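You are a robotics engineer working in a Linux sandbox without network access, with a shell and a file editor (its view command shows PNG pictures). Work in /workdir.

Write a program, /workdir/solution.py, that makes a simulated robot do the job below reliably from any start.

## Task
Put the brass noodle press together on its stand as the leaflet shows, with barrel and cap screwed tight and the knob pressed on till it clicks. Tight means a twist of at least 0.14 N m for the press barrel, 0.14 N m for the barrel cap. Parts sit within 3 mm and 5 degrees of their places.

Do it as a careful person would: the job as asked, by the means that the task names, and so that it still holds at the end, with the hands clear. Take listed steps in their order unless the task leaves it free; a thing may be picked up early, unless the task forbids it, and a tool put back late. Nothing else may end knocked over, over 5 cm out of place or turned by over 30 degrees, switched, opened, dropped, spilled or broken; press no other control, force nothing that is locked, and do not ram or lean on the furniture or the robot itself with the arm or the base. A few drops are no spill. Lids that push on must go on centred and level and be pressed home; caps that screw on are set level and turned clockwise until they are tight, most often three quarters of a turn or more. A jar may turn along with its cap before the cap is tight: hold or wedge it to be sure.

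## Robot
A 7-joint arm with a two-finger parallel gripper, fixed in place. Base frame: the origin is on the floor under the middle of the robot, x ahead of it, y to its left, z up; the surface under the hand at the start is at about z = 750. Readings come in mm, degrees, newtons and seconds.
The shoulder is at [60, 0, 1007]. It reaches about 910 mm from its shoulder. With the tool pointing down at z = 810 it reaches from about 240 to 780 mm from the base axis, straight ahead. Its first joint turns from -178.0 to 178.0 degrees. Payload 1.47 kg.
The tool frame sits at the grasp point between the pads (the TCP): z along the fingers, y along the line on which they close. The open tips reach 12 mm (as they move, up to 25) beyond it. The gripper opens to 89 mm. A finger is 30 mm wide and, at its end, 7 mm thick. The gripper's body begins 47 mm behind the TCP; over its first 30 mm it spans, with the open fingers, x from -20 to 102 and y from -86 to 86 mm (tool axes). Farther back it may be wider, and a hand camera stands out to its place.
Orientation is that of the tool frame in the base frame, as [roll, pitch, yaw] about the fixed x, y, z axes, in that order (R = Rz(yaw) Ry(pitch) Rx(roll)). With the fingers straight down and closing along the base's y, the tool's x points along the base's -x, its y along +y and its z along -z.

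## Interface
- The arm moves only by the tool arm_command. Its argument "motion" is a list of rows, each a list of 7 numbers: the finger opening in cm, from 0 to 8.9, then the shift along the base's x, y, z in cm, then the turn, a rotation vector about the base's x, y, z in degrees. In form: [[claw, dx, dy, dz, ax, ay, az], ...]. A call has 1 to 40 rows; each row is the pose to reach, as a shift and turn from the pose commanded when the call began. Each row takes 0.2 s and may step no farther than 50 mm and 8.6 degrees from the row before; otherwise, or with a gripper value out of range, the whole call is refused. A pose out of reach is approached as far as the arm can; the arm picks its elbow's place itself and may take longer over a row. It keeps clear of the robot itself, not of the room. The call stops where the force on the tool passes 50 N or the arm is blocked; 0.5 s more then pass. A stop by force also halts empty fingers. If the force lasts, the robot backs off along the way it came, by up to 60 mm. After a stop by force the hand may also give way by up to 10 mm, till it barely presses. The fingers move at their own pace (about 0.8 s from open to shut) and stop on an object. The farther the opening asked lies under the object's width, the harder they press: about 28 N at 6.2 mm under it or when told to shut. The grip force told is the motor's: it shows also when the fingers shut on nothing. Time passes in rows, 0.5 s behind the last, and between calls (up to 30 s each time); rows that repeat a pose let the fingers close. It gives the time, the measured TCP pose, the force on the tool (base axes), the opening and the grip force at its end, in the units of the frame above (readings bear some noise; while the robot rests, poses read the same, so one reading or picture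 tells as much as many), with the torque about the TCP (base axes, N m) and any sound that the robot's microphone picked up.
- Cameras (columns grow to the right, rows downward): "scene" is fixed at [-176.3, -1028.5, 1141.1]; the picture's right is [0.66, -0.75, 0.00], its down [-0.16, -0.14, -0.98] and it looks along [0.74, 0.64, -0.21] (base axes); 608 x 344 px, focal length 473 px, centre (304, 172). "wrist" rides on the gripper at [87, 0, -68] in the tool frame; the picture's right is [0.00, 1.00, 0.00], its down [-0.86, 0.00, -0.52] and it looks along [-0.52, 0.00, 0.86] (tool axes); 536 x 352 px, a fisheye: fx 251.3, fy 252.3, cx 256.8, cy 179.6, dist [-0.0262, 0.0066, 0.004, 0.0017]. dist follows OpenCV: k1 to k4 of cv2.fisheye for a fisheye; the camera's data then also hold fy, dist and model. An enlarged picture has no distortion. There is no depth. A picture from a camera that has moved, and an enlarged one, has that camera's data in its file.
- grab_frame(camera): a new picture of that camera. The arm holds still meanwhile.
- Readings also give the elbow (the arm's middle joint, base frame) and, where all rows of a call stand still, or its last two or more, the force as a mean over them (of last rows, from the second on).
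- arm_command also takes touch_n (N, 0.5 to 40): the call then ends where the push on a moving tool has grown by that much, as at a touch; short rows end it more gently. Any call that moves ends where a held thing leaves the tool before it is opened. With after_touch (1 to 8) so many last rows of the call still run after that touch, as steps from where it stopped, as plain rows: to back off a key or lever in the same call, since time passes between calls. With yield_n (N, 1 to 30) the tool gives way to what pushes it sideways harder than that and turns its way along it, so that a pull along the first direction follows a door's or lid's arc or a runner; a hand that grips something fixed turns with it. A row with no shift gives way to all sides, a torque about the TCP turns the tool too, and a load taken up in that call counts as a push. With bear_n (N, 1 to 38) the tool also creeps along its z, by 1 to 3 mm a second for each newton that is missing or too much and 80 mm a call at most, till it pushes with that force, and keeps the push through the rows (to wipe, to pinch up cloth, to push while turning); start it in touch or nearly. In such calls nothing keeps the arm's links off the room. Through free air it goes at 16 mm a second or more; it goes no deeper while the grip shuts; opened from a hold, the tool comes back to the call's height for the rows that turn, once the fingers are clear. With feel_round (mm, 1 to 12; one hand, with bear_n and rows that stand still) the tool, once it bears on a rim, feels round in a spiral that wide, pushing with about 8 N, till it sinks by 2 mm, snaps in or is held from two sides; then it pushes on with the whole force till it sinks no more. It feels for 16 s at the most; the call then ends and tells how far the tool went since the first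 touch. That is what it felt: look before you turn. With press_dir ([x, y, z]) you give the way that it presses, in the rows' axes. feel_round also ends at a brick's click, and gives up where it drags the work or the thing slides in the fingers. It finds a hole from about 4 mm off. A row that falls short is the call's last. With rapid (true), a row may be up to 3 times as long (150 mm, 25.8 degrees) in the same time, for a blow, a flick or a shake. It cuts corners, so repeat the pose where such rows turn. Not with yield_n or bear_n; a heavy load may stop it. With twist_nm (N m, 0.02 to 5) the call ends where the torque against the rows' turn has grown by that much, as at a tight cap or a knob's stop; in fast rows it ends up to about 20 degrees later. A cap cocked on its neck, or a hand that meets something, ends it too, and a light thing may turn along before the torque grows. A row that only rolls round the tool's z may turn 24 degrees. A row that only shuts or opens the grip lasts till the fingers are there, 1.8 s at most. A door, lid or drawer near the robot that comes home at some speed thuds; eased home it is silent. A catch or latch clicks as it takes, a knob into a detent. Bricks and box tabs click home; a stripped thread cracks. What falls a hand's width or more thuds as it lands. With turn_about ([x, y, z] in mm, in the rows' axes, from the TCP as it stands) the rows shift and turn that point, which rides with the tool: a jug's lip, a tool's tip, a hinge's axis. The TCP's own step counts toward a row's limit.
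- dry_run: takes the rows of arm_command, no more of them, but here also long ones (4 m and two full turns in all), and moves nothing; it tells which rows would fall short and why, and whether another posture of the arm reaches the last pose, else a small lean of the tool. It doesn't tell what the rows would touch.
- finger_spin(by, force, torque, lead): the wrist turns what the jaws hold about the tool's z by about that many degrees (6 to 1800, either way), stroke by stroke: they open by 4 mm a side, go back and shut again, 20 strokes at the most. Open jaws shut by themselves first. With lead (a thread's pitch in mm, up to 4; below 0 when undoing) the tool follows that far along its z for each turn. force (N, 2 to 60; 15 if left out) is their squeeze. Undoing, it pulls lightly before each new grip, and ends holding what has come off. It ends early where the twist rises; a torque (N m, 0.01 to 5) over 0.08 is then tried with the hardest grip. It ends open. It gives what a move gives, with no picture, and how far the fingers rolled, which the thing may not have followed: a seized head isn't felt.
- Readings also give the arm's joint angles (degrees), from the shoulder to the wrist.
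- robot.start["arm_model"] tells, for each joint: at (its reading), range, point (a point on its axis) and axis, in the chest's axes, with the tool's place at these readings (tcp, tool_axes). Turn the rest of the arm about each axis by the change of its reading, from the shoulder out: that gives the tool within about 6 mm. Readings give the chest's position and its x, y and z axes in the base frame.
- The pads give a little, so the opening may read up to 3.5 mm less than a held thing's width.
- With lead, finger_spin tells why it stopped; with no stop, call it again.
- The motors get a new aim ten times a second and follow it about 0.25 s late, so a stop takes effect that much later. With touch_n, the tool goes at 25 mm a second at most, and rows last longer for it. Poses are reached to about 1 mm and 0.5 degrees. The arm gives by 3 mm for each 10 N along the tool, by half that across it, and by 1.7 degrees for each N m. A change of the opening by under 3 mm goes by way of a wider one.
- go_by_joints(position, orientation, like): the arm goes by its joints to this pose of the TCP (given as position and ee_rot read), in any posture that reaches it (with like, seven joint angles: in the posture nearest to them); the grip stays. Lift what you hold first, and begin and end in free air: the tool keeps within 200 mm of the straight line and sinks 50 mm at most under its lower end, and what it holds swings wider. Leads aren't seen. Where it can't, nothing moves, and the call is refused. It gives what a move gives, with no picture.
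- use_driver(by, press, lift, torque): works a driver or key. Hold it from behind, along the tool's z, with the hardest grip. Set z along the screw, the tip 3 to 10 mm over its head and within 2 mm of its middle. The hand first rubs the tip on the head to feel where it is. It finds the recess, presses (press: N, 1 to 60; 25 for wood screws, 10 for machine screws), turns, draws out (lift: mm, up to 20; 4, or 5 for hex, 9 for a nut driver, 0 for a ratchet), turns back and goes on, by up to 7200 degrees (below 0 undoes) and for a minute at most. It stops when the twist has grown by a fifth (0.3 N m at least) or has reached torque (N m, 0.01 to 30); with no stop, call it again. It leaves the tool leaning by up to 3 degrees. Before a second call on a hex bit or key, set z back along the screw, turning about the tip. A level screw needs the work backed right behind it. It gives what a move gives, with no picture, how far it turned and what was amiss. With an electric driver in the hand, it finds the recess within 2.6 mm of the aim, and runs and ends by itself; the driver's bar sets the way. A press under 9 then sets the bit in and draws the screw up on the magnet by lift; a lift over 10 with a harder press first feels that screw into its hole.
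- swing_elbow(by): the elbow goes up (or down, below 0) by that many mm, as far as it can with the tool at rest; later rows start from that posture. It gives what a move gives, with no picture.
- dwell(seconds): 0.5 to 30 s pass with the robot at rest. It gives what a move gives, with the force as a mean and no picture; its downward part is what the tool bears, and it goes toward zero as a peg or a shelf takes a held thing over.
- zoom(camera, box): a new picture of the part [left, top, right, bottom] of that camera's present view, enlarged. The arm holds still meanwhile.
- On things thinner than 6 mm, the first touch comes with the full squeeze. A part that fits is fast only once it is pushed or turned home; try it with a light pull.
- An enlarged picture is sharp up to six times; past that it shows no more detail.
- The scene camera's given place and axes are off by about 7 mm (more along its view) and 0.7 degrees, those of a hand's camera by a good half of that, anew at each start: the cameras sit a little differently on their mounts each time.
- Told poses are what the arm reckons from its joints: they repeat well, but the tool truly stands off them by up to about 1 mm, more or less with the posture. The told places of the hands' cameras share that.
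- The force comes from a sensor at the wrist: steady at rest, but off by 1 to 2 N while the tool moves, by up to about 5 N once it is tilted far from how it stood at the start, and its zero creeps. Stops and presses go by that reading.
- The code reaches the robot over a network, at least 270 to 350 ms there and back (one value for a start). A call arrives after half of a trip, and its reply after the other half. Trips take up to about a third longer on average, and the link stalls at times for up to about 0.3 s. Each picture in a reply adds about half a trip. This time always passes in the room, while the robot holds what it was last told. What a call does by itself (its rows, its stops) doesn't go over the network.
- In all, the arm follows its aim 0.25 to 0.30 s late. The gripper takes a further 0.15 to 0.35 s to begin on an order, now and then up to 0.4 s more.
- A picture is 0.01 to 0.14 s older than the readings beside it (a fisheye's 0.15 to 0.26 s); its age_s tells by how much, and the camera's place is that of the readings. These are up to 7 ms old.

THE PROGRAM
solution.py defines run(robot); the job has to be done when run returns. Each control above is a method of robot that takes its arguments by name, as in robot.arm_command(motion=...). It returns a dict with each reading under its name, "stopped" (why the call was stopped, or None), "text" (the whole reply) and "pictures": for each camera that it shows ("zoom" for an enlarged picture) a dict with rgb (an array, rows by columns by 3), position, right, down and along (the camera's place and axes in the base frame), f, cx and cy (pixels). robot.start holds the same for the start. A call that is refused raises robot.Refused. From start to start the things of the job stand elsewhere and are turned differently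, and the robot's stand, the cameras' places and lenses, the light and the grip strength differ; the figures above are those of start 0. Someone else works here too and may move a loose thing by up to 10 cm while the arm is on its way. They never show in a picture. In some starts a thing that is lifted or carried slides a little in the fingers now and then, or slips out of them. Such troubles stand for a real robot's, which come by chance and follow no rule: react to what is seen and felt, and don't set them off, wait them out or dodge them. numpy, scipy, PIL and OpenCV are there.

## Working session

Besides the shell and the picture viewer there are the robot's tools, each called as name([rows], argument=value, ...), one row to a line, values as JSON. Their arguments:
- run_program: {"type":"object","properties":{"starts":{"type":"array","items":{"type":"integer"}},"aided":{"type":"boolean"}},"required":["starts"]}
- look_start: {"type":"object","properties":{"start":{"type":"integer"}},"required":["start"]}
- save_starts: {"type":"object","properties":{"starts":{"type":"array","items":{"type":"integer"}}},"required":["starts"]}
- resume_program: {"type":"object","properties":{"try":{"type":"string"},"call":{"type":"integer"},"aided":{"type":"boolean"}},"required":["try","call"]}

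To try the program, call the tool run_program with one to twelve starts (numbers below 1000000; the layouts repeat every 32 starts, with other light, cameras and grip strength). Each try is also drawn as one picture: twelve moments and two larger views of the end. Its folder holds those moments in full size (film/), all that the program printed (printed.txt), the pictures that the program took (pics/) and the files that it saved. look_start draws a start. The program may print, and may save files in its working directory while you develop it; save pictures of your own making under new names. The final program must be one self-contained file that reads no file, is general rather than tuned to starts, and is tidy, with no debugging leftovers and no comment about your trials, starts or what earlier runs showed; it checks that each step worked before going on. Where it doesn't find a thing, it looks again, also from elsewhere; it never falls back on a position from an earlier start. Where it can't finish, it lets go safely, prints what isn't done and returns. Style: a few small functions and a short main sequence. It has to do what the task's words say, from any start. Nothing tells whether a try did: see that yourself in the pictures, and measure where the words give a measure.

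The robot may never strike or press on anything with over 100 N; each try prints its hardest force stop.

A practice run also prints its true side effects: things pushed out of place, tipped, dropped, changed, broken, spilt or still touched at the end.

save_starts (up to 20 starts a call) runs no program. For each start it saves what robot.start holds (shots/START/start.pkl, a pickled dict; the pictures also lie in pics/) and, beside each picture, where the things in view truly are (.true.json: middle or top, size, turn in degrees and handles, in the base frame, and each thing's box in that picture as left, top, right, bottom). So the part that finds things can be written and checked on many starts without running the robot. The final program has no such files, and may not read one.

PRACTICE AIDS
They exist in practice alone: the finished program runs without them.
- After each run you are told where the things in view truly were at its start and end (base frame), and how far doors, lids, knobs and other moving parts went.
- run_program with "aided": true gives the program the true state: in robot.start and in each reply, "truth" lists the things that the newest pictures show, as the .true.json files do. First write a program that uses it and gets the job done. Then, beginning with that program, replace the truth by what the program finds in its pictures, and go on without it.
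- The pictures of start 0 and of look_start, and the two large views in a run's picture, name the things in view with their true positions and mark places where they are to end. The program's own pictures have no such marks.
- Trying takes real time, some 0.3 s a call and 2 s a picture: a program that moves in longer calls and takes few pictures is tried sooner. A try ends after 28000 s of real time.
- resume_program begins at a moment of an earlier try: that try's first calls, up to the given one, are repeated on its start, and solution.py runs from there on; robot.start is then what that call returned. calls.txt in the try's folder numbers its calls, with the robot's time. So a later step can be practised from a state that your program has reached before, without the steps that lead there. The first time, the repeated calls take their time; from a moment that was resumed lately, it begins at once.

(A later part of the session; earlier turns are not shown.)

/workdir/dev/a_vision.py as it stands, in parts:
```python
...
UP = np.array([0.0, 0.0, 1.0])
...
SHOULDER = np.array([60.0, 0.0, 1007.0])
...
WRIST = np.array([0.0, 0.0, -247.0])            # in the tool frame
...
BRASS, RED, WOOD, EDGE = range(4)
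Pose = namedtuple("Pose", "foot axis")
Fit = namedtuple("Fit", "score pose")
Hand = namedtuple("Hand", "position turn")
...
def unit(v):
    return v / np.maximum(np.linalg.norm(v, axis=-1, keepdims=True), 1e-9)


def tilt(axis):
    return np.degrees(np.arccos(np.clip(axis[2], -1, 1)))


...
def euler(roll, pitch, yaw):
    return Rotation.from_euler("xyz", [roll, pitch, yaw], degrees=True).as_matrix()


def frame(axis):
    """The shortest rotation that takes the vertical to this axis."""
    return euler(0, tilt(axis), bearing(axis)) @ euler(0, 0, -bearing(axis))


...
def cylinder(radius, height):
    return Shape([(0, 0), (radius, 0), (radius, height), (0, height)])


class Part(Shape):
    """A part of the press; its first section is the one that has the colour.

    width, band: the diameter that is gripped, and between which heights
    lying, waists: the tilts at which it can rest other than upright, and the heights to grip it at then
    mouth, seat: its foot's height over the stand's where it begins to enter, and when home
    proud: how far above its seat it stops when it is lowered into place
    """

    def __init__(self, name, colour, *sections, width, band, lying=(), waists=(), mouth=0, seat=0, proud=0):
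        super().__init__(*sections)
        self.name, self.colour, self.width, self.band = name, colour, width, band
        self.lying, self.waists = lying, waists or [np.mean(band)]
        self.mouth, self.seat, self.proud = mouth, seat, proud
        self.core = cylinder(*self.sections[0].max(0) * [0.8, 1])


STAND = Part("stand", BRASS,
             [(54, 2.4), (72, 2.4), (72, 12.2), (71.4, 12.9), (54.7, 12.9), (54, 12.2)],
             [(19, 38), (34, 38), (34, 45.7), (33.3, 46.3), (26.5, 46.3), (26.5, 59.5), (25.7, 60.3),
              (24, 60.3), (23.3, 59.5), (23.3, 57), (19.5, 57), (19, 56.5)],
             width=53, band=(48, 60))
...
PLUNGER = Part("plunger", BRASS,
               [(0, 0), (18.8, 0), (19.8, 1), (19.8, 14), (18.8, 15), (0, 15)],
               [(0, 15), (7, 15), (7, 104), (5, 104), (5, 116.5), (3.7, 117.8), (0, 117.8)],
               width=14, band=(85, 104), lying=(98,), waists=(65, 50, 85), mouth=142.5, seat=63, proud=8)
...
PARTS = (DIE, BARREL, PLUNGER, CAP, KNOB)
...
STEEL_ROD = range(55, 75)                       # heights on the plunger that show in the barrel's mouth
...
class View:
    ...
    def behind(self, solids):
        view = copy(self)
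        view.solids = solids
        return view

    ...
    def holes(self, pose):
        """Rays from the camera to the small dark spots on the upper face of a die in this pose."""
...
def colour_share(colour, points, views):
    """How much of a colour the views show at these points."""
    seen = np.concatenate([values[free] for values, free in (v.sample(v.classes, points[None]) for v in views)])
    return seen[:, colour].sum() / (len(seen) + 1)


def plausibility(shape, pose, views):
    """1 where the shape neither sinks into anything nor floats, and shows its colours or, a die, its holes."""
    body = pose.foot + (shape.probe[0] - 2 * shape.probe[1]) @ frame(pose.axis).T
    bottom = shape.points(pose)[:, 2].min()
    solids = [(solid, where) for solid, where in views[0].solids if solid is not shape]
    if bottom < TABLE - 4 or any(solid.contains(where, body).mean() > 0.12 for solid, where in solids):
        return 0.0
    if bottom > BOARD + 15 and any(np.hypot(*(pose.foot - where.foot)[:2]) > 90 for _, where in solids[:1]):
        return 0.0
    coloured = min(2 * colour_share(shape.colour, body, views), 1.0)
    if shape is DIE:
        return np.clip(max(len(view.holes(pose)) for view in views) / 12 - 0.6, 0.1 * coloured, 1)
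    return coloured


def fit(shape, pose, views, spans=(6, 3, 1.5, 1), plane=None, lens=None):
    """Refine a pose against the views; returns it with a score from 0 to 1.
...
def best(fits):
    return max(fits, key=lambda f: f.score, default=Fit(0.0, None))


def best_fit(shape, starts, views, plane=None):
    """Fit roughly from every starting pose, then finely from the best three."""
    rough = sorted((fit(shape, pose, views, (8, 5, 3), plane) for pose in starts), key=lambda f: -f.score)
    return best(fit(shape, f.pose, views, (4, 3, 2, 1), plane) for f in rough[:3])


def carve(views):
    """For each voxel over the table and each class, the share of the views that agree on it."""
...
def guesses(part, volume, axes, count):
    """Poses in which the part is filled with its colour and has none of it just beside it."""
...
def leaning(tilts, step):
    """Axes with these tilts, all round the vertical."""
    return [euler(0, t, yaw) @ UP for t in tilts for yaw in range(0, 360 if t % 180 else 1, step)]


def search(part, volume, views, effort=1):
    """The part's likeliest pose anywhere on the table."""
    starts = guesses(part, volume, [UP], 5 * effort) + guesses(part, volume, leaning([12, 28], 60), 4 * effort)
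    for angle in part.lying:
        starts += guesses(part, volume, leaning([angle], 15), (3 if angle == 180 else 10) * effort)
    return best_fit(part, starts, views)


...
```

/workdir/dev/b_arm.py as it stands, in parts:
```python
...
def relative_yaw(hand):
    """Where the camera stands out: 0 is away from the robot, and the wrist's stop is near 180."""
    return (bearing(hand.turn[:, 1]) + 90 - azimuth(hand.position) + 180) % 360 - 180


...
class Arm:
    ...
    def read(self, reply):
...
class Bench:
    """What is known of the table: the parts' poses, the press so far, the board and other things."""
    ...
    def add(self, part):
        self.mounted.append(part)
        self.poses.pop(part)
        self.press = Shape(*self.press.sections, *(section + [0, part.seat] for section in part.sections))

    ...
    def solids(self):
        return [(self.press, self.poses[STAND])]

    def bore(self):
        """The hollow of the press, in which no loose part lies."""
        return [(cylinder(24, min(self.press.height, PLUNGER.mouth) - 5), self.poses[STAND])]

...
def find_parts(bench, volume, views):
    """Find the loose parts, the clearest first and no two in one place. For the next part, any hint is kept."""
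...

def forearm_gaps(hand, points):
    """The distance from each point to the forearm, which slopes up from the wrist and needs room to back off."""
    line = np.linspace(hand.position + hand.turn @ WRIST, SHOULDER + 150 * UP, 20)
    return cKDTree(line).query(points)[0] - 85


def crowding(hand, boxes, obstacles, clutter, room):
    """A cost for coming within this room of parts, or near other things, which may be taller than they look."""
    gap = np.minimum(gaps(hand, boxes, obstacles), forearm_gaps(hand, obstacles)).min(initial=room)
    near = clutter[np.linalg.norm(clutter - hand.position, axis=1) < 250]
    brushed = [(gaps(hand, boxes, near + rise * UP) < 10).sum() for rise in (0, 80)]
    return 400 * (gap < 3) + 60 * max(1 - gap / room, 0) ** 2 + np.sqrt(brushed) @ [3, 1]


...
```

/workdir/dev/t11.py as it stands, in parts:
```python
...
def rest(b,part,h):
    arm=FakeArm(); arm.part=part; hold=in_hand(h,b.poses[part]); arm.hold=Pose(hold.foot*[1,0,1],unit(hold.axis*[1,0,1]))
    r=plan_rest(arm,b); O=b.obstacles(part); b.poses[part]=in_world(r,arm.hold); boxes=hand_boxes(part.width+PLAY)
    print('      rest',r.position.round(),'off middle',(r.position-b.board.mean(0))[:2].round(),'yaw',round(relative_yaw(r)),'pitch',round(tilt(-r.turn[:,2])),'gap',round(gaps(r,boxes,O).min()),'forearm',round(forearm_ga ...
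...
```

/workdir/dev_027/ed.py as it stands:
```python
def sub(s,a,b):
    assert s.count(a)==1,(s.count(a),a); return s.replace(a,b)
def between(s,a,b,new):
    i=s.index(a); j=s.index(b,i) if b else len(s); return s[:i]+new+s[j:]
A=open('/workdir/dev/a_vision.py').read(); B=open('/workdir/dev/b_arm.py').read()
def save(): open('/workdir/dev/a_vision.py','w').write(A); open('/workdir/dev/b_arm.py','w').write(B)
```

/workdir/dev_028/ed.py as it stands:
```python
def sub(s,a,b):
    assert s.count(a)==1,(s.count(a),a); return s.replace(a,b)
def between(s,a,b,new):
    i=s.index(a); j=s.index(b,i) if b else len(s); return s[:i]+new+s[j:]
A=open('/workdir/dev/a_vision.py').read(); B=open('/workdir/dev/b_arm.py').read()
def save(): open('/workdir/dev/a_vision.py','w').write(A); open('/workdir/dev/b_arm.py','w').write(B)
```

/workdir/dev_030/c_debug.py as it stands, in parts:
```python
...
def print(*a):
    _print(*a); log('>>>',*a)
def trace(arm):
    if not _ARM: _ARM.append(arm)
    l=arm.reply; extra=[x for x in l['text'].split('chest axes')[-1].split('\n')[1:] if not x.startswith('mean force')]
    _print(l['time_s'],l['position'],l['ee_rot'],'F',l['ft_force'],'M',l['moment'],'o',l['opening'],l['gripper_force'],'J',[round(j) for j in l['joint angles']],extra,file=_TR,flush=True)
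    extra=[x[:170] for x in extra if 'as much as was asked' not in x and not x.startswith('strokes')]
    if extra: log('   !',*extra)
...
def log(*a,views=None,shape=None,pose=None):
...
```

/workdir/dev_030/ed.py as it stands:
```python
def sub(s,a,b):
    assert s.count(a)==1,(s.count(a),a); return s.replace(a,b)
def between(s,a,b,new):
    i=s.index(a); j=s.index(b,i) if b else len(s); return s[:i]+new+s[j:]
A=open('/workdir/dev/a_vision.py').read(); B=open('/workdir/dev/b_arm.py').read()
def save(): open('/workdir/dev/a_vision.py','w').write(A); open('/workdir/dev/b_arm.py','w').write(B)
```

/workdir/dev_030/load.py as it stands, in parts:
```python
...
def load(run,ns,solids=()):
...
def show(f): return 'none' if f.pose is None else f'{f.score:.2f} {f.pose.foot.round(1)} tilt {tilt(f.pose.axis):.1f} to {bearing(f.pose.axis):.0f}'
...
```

View /tmp/m.png

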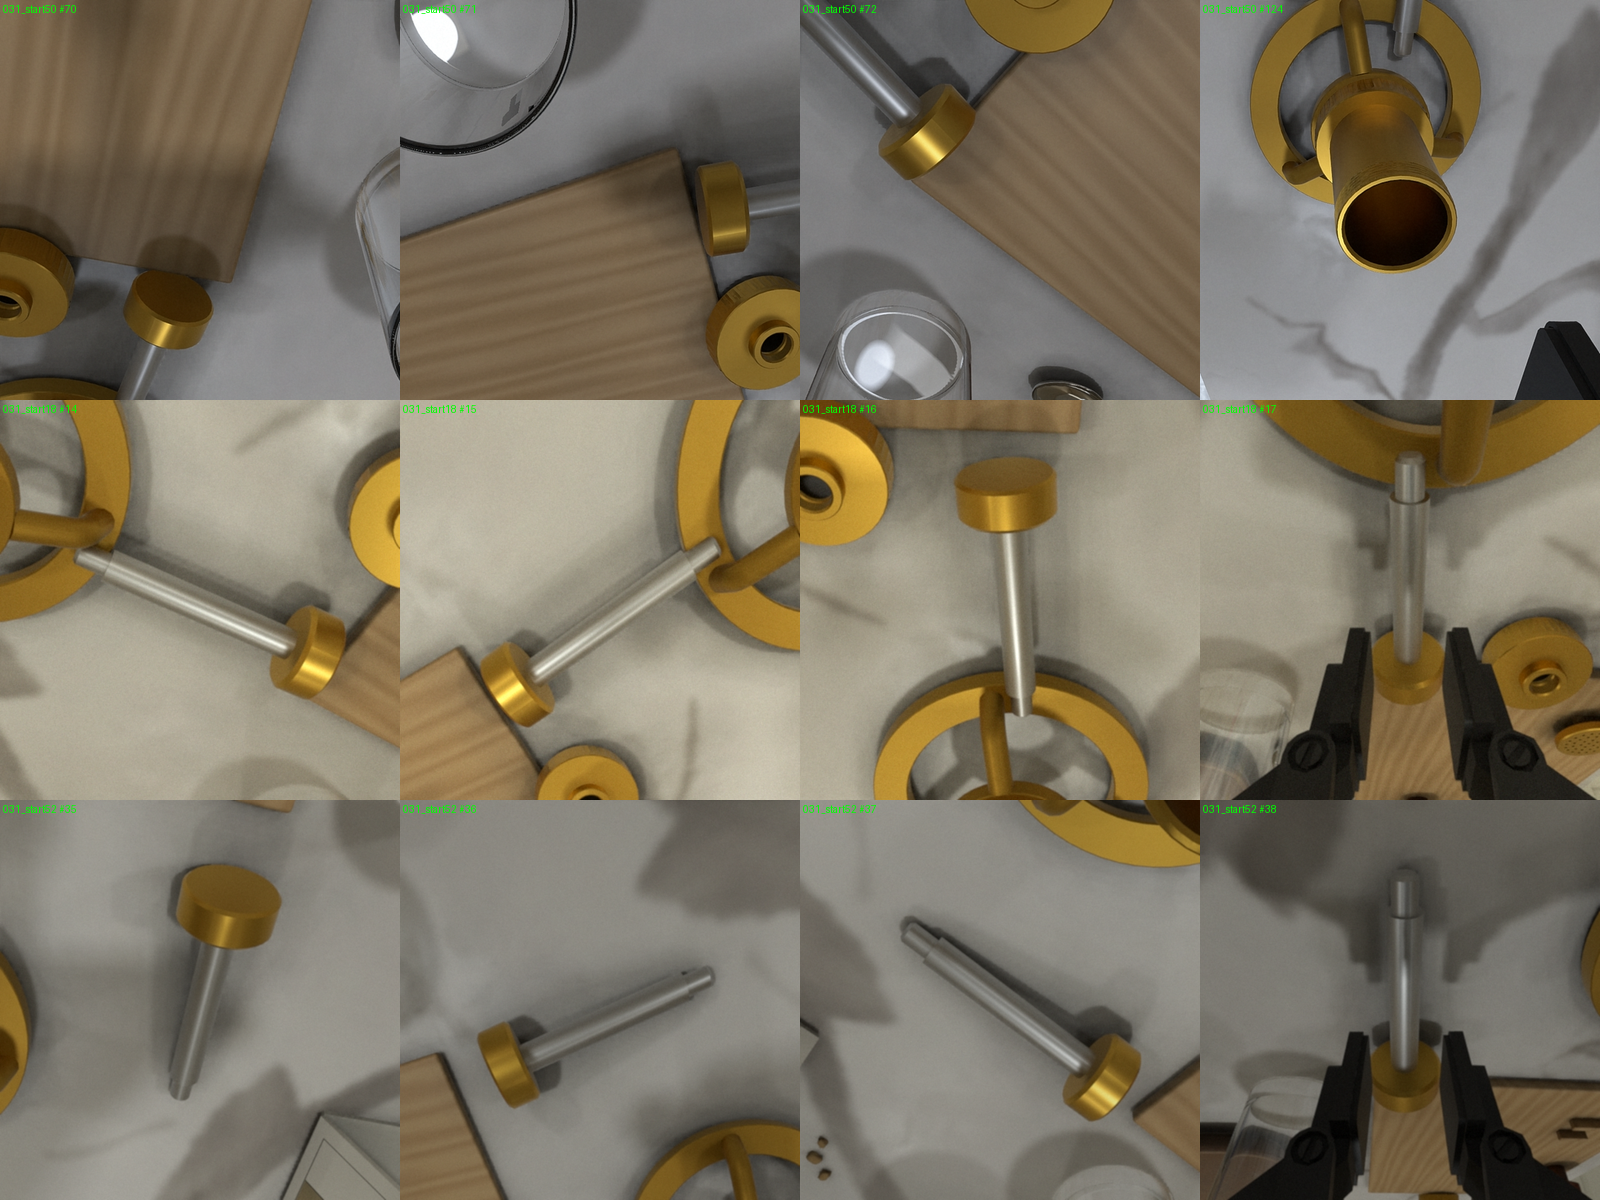

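```bash
cd /workdir && cat > dev/fk.py <<'E'
exec(open('/workdir/dev/load.py').read())
import re,ast
M=pickle.load(open('/workdir/shots/0/start.pkl','rb'))['arm_model']
def fk(J):
    P=np.array(M['point']+[M['tcp']]); A=np.array(M['axis'])
    for i in range(7):
        R=Rotation.from_rotvec(unit(A[i])*np.radians(J[i]-M['at'][i])).as_matrix()
        P[i+1:]=P[i]+(P[i+1:]-P[i])@R.T; A[i+1:]=A[i+1:]@R.T
    return P+[0,0,1007],A
def rows(run):
    for l in open(run+'/trace.txt'):
        g=re.findall(r'\[[^\]]*\]',l); yield float(l.split()[0]),Hand(np.array(ast.literal_eval(g[0])),euler(*ast.literal_eval(g[1]))),ast.literal_eval(g[4])
if __name__=='__main__':
  for run in sorted(glob.glob('/workdir/runs/02[018]_*')+glob.glob('/workdir/runs/031_*')):
    S=[l for l in open(run+'/log.txt') if l.split()[1]=='stand'][-1]; S=np.array(re.search(r'\[(.*?)\]',S).group(1).split(),float); last=-99
    R=list(rows(run))
    for i,(t,h,J) in enumerate(R[:-1]):
        if tilt(-h.turn[:,2])>45 and tilt(-R[i+1][1].turn[:,2])<45:
            P,A=fk(J); line=P[4]-np.outer(np.linspace(0,300,31),A[4]); W=h.position+h.turn@WRIST
            print(run[-12:],t,'tcp',h.position.round(),'yaw',round(relative_yaw(h)),'pitch',round(tilt(-h.turn[:,2])),'W',W.round(),'J6',P[4].round(),'ax6',A[5].round(1),'end',line[-1].round(),'to barrel top axis',round(np.linalg.norm(line-(S+142*UP),axis=1).min()))
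E
python3 dev/fk.py
```

```text
/020_start65 397.0 tcp [476. 114. 812.] yaw -96 pitch 84 W [436. 356. 836.] J6 [401. 348. 906.] ax6 [-0.9 -0.1 -0.5] end [ 279.  261. 1165.] to barrel top axis 748
/021_start74 426.1 tcp [560.  -9. 818.] yaw -95 pitch 78 W [586. 231. 868.] J6 [532. 222. 919.] ax6 [-0.7  0.2 -0.7] end [ 320.  250. 1129.] to barrel top axis 516
/021_start74 840.2 tcp [542. 142. 797.] yaw -96 pitch 70 W [500. 369. 882.] J6 [457. 344. 942.] ax6 [-0.8  0.1 -0.6] end [ 280.  264. 1171.] to barrel top axis 646
/021_start74 886.6 tcp [544. 134. 809.] yaw -95 pitch 55 W [508. 332. 951.] J6 [461. 295. 998.] ax6 [-0.8  0.3 -0.6] end [ 274.  223. 1221.] to barrel top axis 607
/021_start76 508.7 tcp [584.  52. 831.] yaw 95 pitch 63 W [ 624. -164.  943.] J6 [ 566. -154.  992.] ax6 [0.6 0.4 0.7] end [ 348. -160. 1198.] to barrel top axis 158
/021_start77 432.0 tcp [470. 144. 812.] yaw -95 pitch 84 W [411. 382. 839.] J6 [371. 369. 903.] ax6 [-0.9 -0.2 -0.5] end [ 239.  292. 1161.] to barrel top axis 691
/021_start77 729.8 tcp [548.  72. 798.] yaw 96 pitch 70 W [ 606. -153.  883.] J6 [ 559. -142.  946.] ax6 [0.7 0.4 0.6] end [ 370. -137. 1179.] to barrel top axis 182
/021_start77 777.5 tcp [563.  76. 808.] yaw 95 pitch 59 W [ 613. -131.  933.] J6 [ 549. -123.  975.] ax6 [0.6 0.5 0.6] end [ 346. -162. 1192.] to barrel top axis 208
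028_start129 406.3 tcp [500. 122. 817.] yaw -95 pitch 78 W [457. 360. 868.] J6 [417. 338. 928.] ax6 [-0.8 -0.  -0.6] end [ 252.  278. 1172.] to barrel top axis 747
028_start138 439.9 tcp [567.   3. 818.] yaw -95 pitch 79 W [585. 244. 866.] J6 [536. 230. 923.] ax6 [-0.7  0.2 -0.7] end [ 328.  237. 1139.] to barrel top axis 525
028_start138 735.1 tcp [544. 181. 798.] yaw -120 pitch 70 W [583. 410. 882.] J6 [532. 400. 943.] ax6 [-0.7  0.3 -0.6] end [ 330.  252. 1109.] to barrel top axis 638
028_start138 784.6 tcp [560.  50. 812.] yaw -95 pitch 55 W [557. 251. 955.] J6 [ 501.  224. 1001.] ax6 [-0.7  0.4 -0.6] end [ 295.  201. 1219.] to barrel top axis 533
028_start140 356.0 tcp [578.  -2. 813.] yaw 121 pitch 81 W [ 701. -212.  851.] J6 [ 645. -240.  897.] ax6 [0.5 0.4 0.8] end [ 383. -190. 1035.] to barrel top axis 44
028_start141 379.4 tcp [469. 145. 817.] yaw -96 pitch 79 W [411. 380. 865.] J6 [386. 358. 930.] ax6 [-0.9 -0.1 -0.4] end [ 298.  228. 1186.] to barrel top axis 649
028_start141 679.3 tcp [560.  76. 798.] yaw 96 pitch 70 W [ 617. -149.  883.] J6 [ 567. -135.  942.] ax6 [0.7 0.4 0.6] end [ 373. -141. 1171.] to barrel top axis 191
028_start141 726.7 tcp [559.  78. 803.] yaw 95 pitch 64 W [ 614. -138.  910.] J6 [ 562. -123.  965.] ax6 [0.7 0.5 0.6] end [ 364. -133. 1190.] to barrel top axis 208
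031_start161 397.4 tcp [510. 116. 812.] yaw -95 pitch 83 W [469. 358. 841.] J6 [423. 346. 905.] ax6 [-0.8 -0.1 -0.6] end [ 242.  304. 1140.] to barrel top axis 752
031_start170 448.3 tcp [573.  92. 817.] yaw -119 pitch 78 W [653. 320. 867.] J6 [596. 328. 913.] ax6 [-0.5  0.4 -0.8] end [ 345.  245. 1055.] to barrel top axis 597
031_start170 751.7 tcp [570.  87. 798.] yaw -120 pitch 70 W [650. 304. 883.] J6 [598. 302. 941.] ax6 [-0.6  0.5 -0.6] end [ 369.  205. 1108.] to barrel top axis 570
031_start170 801.0 tcp [556.  95. 809.] yaw -95 pitch 55 W [534. 295. 952.] J6 [483. 262. 993.] ax6 [-0.7  0.3 -0.6] end [ 289.  211. 1217.] to barrel top axis 572
031_start173 714.6 tcp [585.  21. 817.] yaw 94 pitch 79 W [ 613. -219.  865.] J6 [ 552. -220.  909.] ax6 [0.6 0.2 0.8] end [ 315. -275. 1085.] to barrel top axis 94
031_start173 1289.5 tcp [568.  42. 798.] yaw -120 pitch 70 W [668. 252. 882.] J6 [609. 256. 923.] ax6 [-0.5  0.5 -0.7] end [ 357.  233. 1084.] to barrel top axis 567
031_start173 1338.8 tcp [566.  35. 809.] yaw -119 pitch 55 W [653. 218. 951.] J6 [593. 211. 996.] ax6 [-0.5  0.7 -0.6] end [ 355.  182. 1176.] to barrel top axis 536
/031_start18 150.1 tcp [479.  50. 813.] yaw -96 pitch 80 W [475. 294. 855.] J6 [450. 280. 926.] ax6 [-0.9  0.  -0.4] end [ 340.  173. 1184.] to barrel top axis 681
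/031_start20 403.8 tcp [628.  94. 814.] yaw 94 pitch 84 W [ 687. -144.  840.] J6 [ 622. -155.  874.] ax6 [0.5 0.2 0.9] end [ 371. -228. 1022.] to barrel top axis 70
/031_start51 668.4 tcp [504. -54. 799.] yaw -96 pitch 70 W [558. 171. 884.] J6 [517. 159. 951.] ax6 [-0.8  0.4 -0.5] end [ 355.  122. 1201.] to barrel top axis 596
/031_start51 716.7 tcp [502. -64. 811.] yaw -95 pitch 54 W [547. 132. 955.] J6 [ 495.  106. 1007.] ax6 [-0.7  0.5 -0.5] end [ 318.   92. 1249.] to barrel top axis 553
/031_start52 400.0 tcp [627.  80. 816.] yaw 94 pitch 84 W [ 678. -160.  843.] J6 [ 610. -170.  875.] ax6 [0.5 0.2 0.9] end [ 361. -241. 1026.] to barrel top axis 69
/031_start58 689.2 tcp [580. 133. 798.] yaw 95 pitch 70 W [658. -86. 883.] J6 [594. -88. 923.] ax6 [0.4 0.5 0.8] end [ 377. -193. 1102.] to barrel top axis 131
/031_start58 736.8 tcp [585.  75. 811.] yaw 119 pitch 55 W [706. -86. 954.] J6 [644. -88. 997.] ax6 [0.3 0.8 0.6] end [ 396. -103. 1166.] to barrel top axis 186
/031_start59 388.7 tcp [542.  89. 818.] yaw -120 pitch 78 W [621. 317. 869.] J6 [577. 317. 928.] ax6 [-0.7  0.4 -0.6] end [ 374.  195. 1113.] to barrel top axis 526
/031_start82 738.4 tcp [ 450. -181.  817.] yaw 96 pitch 79 W [ 371. -410.  866.] J6 [ 346. -387.  932.] ax6 [ 0.9 -0.2  0.4] end [ 261. -257. 1189.] to barrel top axis 228
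```

```bash
cd /workdir && cat > /tmp/t.py <<'E'
exec(open('/workdir/dev/load.py').read())
for run in sorted(glob.glob('/workdir/runs/02[018]_*')+glob.glob('/workdir/runs/031_*')):
    P=pickle.load(open(run+'/meta.pkl','rb')); ns=[n for n,m in enumerate(P) if m.get('tag')=='locate' and m['part']=='plunger' and m['pose'][0][2]<800][:6]
    for i in range(0,len(ns),3):
        V=load(run.split('/')[-1],ns[i:i+3]); pose=Pose(*P[ns[i]]['pose']); pts=pose.foot+np.outer(range(30,100,2),pose.axis)
        W=load(run.split('/')[-1],[ns[0]]+list(range(9)))[1:]
        print(run[-12:],round(tilt(pose.axis)),'score %.2f'%fit(PLUNGER,pose,V,(1,)).score,'wood %.2f brass %.2f'%(colour_share(WOOD,pts,V),colour_share(BRASS,pts,V)),
          '' if i else 'wide %.2f wood %.2f brass %.2f'%(fit(PLUNGER,pose,W,(2,1)).score,colour_share(WOOD,pts,W),colour_share(BRASS,pts,W)))
E
python3 /tmp/t.py
```

```text
/020_start64 0 score 0.35 wood 0.44 brass 0.00 wide 0.41 wood 0.41 brass 0.00
/020_start65 99 score 0.35 wood 0.00 brass 0.00 wide 0.43 wood 0.01 brass 0.03
/020_start65 0 score 0.38 wood 0.69 brass 0.02 
/020_start66 0 score 0.49 wood 0.70 brass 0.06 wide 0.53 wood 0.70 brass 0.09
/020_start67 0 score 0.48 wood 0.44 brass 0.02 wide 0.53 wood 0.48 brass 0.01
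/020_start68 0 score 0.40 wood 0.00 brass 0.00 wide 0.51 wood 0.03 brass 0.00
/020_start69 0 score 0.44 wood 0.33 brass 0.00 wide 0.49 wood 0.35 brass 0.00
/020_start70 0 score 0.45 wood 0.39 brass 0.02 wide 0.50 wood 0.46 brass 0.05
/020_start71 0 score 0.46 wood 0.83 brass 0.03 wide 0.54 wood 0.64 brass 0.04
/021_start72 0 score 0.33 wood 0.04 brass 0.00 wide 0.43 wood 0.26 brass 0.00
/021_start73 0 score 0.44 wood 0.60 brass 0.03 wide 0.46 wood 0.68 brass 0.07
/021_start74 90 score 0.44 wood 0.00 brass 0.00 wide 0.43 wood 0.01 brass 0.00
/021_start74 98 score 0.46 wood 0.00 brass 0.00 
/021_start75 0 score 0.47 wood 0.83 brass 0.03 wide 0.56 wood 0.70 brass 0.08
/021_start76 0 score 0.49 wood 0.77 brass 0.03 wide 0.52 wood 0.58 brass 0.09
/021_start76 93 score 0.41 wood 0.00 brass 0.00 
/021_start77 99 score 0.41 wood 0.00 brass 0.00 wide 0.50 wood 0.01 brass 0.02
/021_start77 0 score 0.50 wood 0.67 brass 0.02 
/021_start78 0 score 0.54 wood 0.72 brass 0.03 wide 0.59 wood 0.62 brass 0.07
/021_start79 0 score 0.48 wood 0.41 brass 0.01 wide 0.57 wood 0.57 brass 0.06
028_start128 0 score 0.45 wood 0.48 brass 0.00 wide 0.57 wood 0.55 brass 0.00
028_start129 98 score 0.35 wood 0.00 brass 0.00 wide 0.50 wood 0.01 brass 0.03
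028_start129 0 score 0.49 wood 0.72 brass 0.02 
028_start130 0 score 0.44 wood 0.74 brass 0.05 wide 0.47 wood 0.73 brass 0.08
028_start131 0 score 0.44 wood 0.42 brass 0.01 wide 0.53 wood 0.38 brass 0.01
028_start132 0 score 0.49 wood 0.02 brass 0.00 wide 0.52 wood 0.05 brass 0.00
028_start136 0 score 0.43 wood 0.07 brass 0.00 wide 0.58 wood 0.24 brass 0.00
028_start138 90 score 0.47 wood 0.00 brass 0.00 wide 0.48 wood 0.00 brass 0.01
028_start138 99 score 0.37 wood 0.00 brass 0.00 
028_start139 0 score 0.49 wood 0.76 brass 0.05 wide 0.53 wood 0.71 brass 0.08
028_start140 0 score 0.48 wood 0.85 brass 0.03 wide 0.62 wood 0.67 brass 0.07
028_start141 99 score 0.41 wood 0.00 brass 0.00 wide 0.53 wood 0.01 brass 0.02
028_start141 0 score 0.52 wood 0.68 brass 0.02 
028_start142 0 score 0.46 wood 0.80 brass 0.02 wide 0.51 wood 0.70 brass 0.02
028_start143 0 score 0.45 wood 0.36 brass 0.02 wide 0.48 wood 0.57 brass 0.04
031_start161 98 score 0.32 wood 0.00 brass 0.00 wide 0.50 wood 0.01 brass 0.03
031_start161 0 score 0.50 wood 0.65 brass 0.02 
031_start170 90 score 0.36 wood 0.00 brass 0.00 wide 0.40 wood 0.01 brass 0.00
031_start170 98 score 0.38 wood 0.00 brass 0.00 
031_start171 0 score 0.54 wood 0.84 brass 0.03 wide 0.59 wood 0.73 brass 0.07
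031_start173 99 score 0.39 wood 0.00 brass 0.00 wide 0.49 wood 0.00 brass 0.00
031_start173 0 score 0.51 wood 0.80 brass 0.05 
/031_start18 91 score 0.27 wood 0.00 brass 0.00 wide 0.39 wood 0.00 brass 0.00
/031_start18 0 score 0.44 wood 0.72 brass 0.02 
/031_start20 99 score 0.38 wood 0.00 brass 0.00 wide 0.44 wood 0.01 brass 0.01
/031_start20 0 score 0.48 wood 0.81 brass 0.05 
/031_start50 16 score 0.00 wood 0.88 brass 0.08 wide 0.23 wood 0.55 brass 0.31
/031_start50 89 score 0.23 wood 0.99 brass 0.00 
/031_start51 0 score 0.45 wood 0.07 brass 0.00 wide 0.57 wood 0.21 brass 0.00
/031_start52 98 score 0.34 wood 0.00 brass 0.00 wide 0.36 wood 0.01 brass 0.01
/031_start52 0 score 0.41 wood 0.80 brass 0.04 
/031_start58 0 score 0.44 wood 0.38 brass 0.01 wide 0.51 wood 0.49 brass 0.02
/031_start59 98 score 0.39 wood 0.00 brass 0.00 wide 0.40 wood 0.00 brass 0.00
/031_start59 0 score 0.47 wood 0.78 brass 0.05 
/031_start82 7 score 0.00 wood 0.75 brass 0.00 wide 0.28 wood 0.37 brass 0.58
/031_start82 90 score 0.38 wood 0.00 brass 0.00 
```

```bash
cd /workdir && python3 - <<'E'
exec(open('dev/ed.py').read())
A=sub(A,"""        self.core = cylinder(*self.sections[0].max(0) * [0.8, 1])
""","""        self.core = cylinder(*np.maximum(self.sections[0].max(0) * [0.8, 1], 15))
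""")
A=sub(A,"""    proud: how far above its seat it stops when it is lowered into place
""","""    proud: how far above its seat it stops when it is lowered into place
    core: the space round its middle in which no other part lies
""")
A=sub(A,'''    """1 where the shape neither sinks into anything nor floats, and shows its colours or, a die, its holes."""
''','''    """About 1 where the shape neither sinks into anything nor floats, and shows its colours or its holes."""
''')
A=sub(A,"""0.1 * coloured, 1)
""","""0.1 * coloured, 1)
    if shape is PLUNGER and tilt(pose.axis) > 60:       # a lying rod looks grey, and its edges are faint
        return 1.3 * coloured * (1 - colour_share(WOOD, pose.foot + np.outer(STEEL_ROD, pose.axis), views))
""")
A=between(A,"def search(part, volume",None,'''def swivel(part, found, views):
    """A thin rod is easily missed: try the part at many small leans, with either end foremost."""
    if part is not PLUNGER or found.pose is None or tilt(found.pose.axis) < 60:
        return found
    axes = [frame(end * found.pose.axis) @ axis for end in (1, -1) for axis in leaning([0, 4, 8], 45)]
    turned = best(fit(part, part.leaned(found.pose, axis), views, (2, 2)) for axis in axes)
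    return best([found, fit(part, turned.pose, views, (2, 1.5, 1))])


def search(part, volume, views, effort=1):
    """The part's likeliest pose anywhere on the table, standing or lying."""
    standing = guesses(part, volume, [UP], 5 * effort) + guesses(part, volume, leaning([12, 28], 60), 4 * effort)
    lying = [pose for angle in part.lying
             for pose in guesses(part, volume, leaning([angle], 15), (3 if angle == 180 else 10) * effort)]
    return best([best_fit(part, standing, views), swivel(part, best_fit(part, lying, views), views)])


def refine(part, pose, views):
    """The part's exact pose from close views; a squat part is tried in all the ways it can rest."""
    axes = [pose.axis, UP] + (leaning(part.lying, 45) if part.height < 2 * part.radius else [])
    pose = best_fit(part, [part.leaned(pose, axis) for axis in axes], views).pose
    leaned = [part.leaned(pose, frame(pose.axis) @ axis) for axis in leaning([0, 9], 60)]
    return swivel(part, best_fit(part, leaned, views), views)
''')
B=between(B,"def forearm_gaps","def crowding",'''def forearm_gaps(hand, points):
    """The distance from each point to where the forearm may be; the elbow swings out behind a leaning hand."""
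    line = np.linspace(hand.position + hand.turn @ WRIST, SHOULDER + 150 * UP, 20)
    swung = line - np.outer(np.linspace(40, 250, 20), hand.turn[:, 2])
    return cKDTree(np.vstack([line, swung])).query(points)[0] - 70


''')
save()
E
cat > /tmp/t.py <<'E'
exec(open('/workdir/dev/load.py').read())
import re,time
def surveys(run):
    L=[l for l in open(f'/workdir/runs/{run}/log.txt').read().split('\n') if l and 'stops so far' not in l]; P=pickle.load(open(f'/workdir/runs/{run}/meta.pkl','rb'))
    for i,l in enumerate(L):
        if l.split()[1]!='stand': continue
        T=float(l.split()[0]); old={x.split()[2]:' '.join(x.split()[3:]) for x in L[i+1:i+6] if x.split()[1]=='survey'}
        last=max(n for n,m in enumerate(P) if m['t']<=T+.6); ns=list(range(last-4,last+1)); n=last-5
        while n>=0 and P[n]['p'][2]>1080 and 'tag' not in P[n] and len(ns)<17: ns.append(n); n-=1
        b=Bench(); b.poses[STAND]=Pose(np.array(re.search(r'\[(.*?)\]',l).group(1).split(),float),UP)
        for p in PARTS[:5-len(old)]: b.poses[p]=None; b.add(p)
        yield T,b,[last+1]+ns,old
for arg in sys.argv[1:]:
    run,k=arg.split(':')
    for T,b,ns,old in list(surveys(run))[:int(k)]:
        V=[v.behind(b.solids()+b.bore()) for v in load(run,ns)[1:]]; t=time.time(); find_parts(b,carve(V),V)
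        print(run,T,'took',round(time.time()-t))
        for p in PARTS:
            if p.name in old:
                new=fit(p,b.poses[p],V,(1,)) if p in b.poses else Fit(0,None)
                was=np.array(re.search(r'\[(.*?)\]',old[p.name]).group(1).split(),float)
                if p is PLUNGER or new.pose is None or np.linalg.norm(was-new.pose.foot)>4: print('    ',p.name,show(new),'   WAS',old[p.name],flush=True)
E
cp /tmp/t.py dev/t12.py; export OMP_NUM_THREADS=1; (python3 dev/t12.py 031_start50:6 031_start18:1 > /tmp/a.txt 2>&1 &) ; python3 dev/t12.py 031_start82:3 031_start52:1 031_start59:1 031_start170:1 031_start173:1 > /tmp/b.txt 2>&1; cat /tmp/a.txt /tmp/b.txt
```

```text
031_start50 78.0 took 47
     plunger 0.63 [ 617.9 -269.7  769.3] tilt 90.9 to -87    WAS 0.31 [ 482. -188.7 763.3] tilt 3.5 to -80
031_start50 211.0 took 44
     plunger 0.66 [ 619.6 -259.7  769.8] tilt 90.1 to -101    WAS 0.32 [ 481.4 -188.9 764.6] tilt 7.8 to 9
031_start50 587.0 took 32
     plunger 0.50 [ 619.5 -259.1  769.7] tilt 93.1 to -99    WAS 0.28 [ 617.6 -275. 770.6] tilt 91.4 to 79
031_start50 705.0 took 28
     plunger 0.53 [ 619.6 -259.6  769.5] tilt 92.3 to -99    WAS 0.29 [ 616.8 -274.5 770.1] tilt 91.1 to 78
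031_start50 820.0 took 28
     plunger 0.59 [ 620.1 -259.8  769.1] tilt 89.9 to -100    WAS 0.29 [ 617.1 -274.5 770. ] tilt 91.8 to 78
031_start50 951.0 took 33
     plunger 0.50 [ 619.6 -258.9  770.1] tilt 94.0 to -99    WAS 0.32 [ 575.3 -407.9 821.9] tilt 0.4 to 178
031_start18 75.0 took 44
     plunger 0.48 [ 618.5 -269.7  768.9] tilt 90.2 to -87    WAS 0.27 [ 618.4 -269.7 768.3] tilt 92.9 to -90
     knob 0.36 [603.6  -7.2 762.8] tilt 42.0 to 179    WAS 0.35 [591.8 -2.9 757.7] tilt 14.3 to -126
031_start82 80.0 took 48
     plunger 0.49 [ 618.1 -270.4  769.3] tilt 90.3 to -87    WAS 0.29 [ 483.2 -190.1 762.5] tilt 2.0 to -93
031_start82 220.0 took 45
     plunger 0.50 [ 619.7 -261.3  770.2] tilt 90.5 to -103    WAS 0.30 [ 483.5 -193.1 764.7] tilt 3.7 to 87
031_start82 615.0 took 33
     plunger 0.48 [ 620.1 -261.5  770. ] tilt 89.9 to -103    WAS 0.29 [ 619.6 -261.8 769.8] tilt 92.4 to -108
031_start52 79.0 took 46
     plunger 0.46 [ 707.7 -130.9  771.3] tilt 95.1 to -87    WAS 0.35 [ 707.7 -130.9 771.3] tilt 94.8 to -88
     knob 0.35 [523.2  84.  757.3] tilt 13.6 to -160    WAS 0.36 [510.4 90.8 760.6] tilt 33.9 to -47
031_start59 77.0 took 43
     plunger 0.52 [ 396.4 -138.5  770.6] tilt 97.4 to -86    WAS 0.40 [ 396.4 -138.5 770.6] tilt 97.3 to -86
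031_start170 78.0 took 42
     plunger 0.49 [ 563.7 -130.4  769.4] tilt 90.1 to -92    WAS 0.38 [ 563.8 -130.4 769.4] tilt 90.1 to -92
031_start173 75.0 took 41
     plunger 0.66 [ 639.1 -178.2  771.1] tilt 97.9 to -90    WAS 0.50 [ 639.2 -178.2 771.1] tilt 97.9 to -90
```

```bash
cd /workdir && cat build.sh && wc -l dev/*.py && cat dev/t11.py
```

```text
#!/bin/bash
# ./build.sh -> debug build; ./build.sh final -> clean solution.py
cd /workdir
if [ "$1" = final ]; then cat dev/a_vision.py dev/b_arm.py | grep -v '# DEBUG' > solution.py
else cat dev/a_vision.py dev/b_arm.py dev/c_debug.py $1 > solution.py; fi
python3 -m py_compile solution.py && wc -l solution.py
  473 dev/a_vision.py
  770 dev/b_arm.py
   39 dev/base.py
   38 dev/c_debug.py
    6 dev/ed.py
   59 dev/fit0.py
   49 dev/fit1.py
   20 dev/fk.py
   23 dev/load.py
   27 dev/t1.py
   25 dev/t10.py
   28 dev/t11.py
   22 dev/t12.py
   10 dev/t2.py
   20 dev/t3.py
   11 dev/t4.py
   24 dev/t5.py
   16 dev/t6.py
   18 dev/t9.py
   10 dev/x_cocked.py
   19 dev/x_drop.py
   24 dev/x_posture.py
   12 dev/x_resume.py
   12 dev/x_resume0.py
 1755 total
# offline: survey, then plan every part's grip and set-down.  t11.py RUN ...
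__name__='x'
exec(open('/workdir/dev/t10.py').read())
import os
def state(run):
    f=f'/tmp/state_{run}.pkl'
    if not os.path.exists(f):
        b,V=offline_survey(run); pickle.dump(({p.name:tuple(q) for p,q in b.poses.items()},b.board,b.spots,b.clutter),open(f,'wb'))
    poses,*rest=pickle.load(open(f,'rb')); b=Bench(); b.board,b.spots,b.clutter=rest
    for p in (STAND,*PARTS):
        if p.name in poses: b.poses[p]=Pose(*poses[p.name])
    return b
def rest(b,part,h):
    arm=FakeArm(); arm.part=part; hold=in_hand(h,b.poses[part]); arm.hold=Pose(hold.foot*[1,0,1],unit(hold.axis*[1,0,1]))
    r=plan_rest(arm,b); O=b.obstacles(part); b.poses[part]=in_world(r,arm.hold); boxes=hand_boxes(part.width+PLAY)
    print('      rest',r.position.round(),'off middle',(r.position-b.board.mean(0))[:2].round(),'yaw',round(relative_yaw(r)),'pitch',round(tilt(-r.turn[:,2])),'gap',round(gaps(r,boxes,O).min()),'forearm',round(forearm_gaps(r,O).min()),'slack',round(slack(r)),'clutter',round(gaps(r,boxes,b.clutter).min(initial=999)),flush=True)
for run in sys.argv[1:]:
    print(run); b=state(run)
    if distance_out(b.poses[STAND].foot)>PRESS_REACH:
        for part in filter(b.on_base,PARTS): print('   on base:',part.name); rest(b,part,plan_grip(b,part,b.poses[part])[0])
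        to=plan_stand_place(b); plan_grip(b,STAND,b.poses[STAND]); print('   stand to',to.round(),round(distance_out(to))); b.poses[STAND]=Pose(to,UP)
    for part in PARTS:
        for _ in range(4):
            if tilt(b.poses[part].axis)<35 and _: break
            h,bite=plan_grip(b,part,b.poses[part])
            if abs(slant(in_hand(h,b.poses[part])))<8: break
            rest(b,part,h)
        b.add(part)
```

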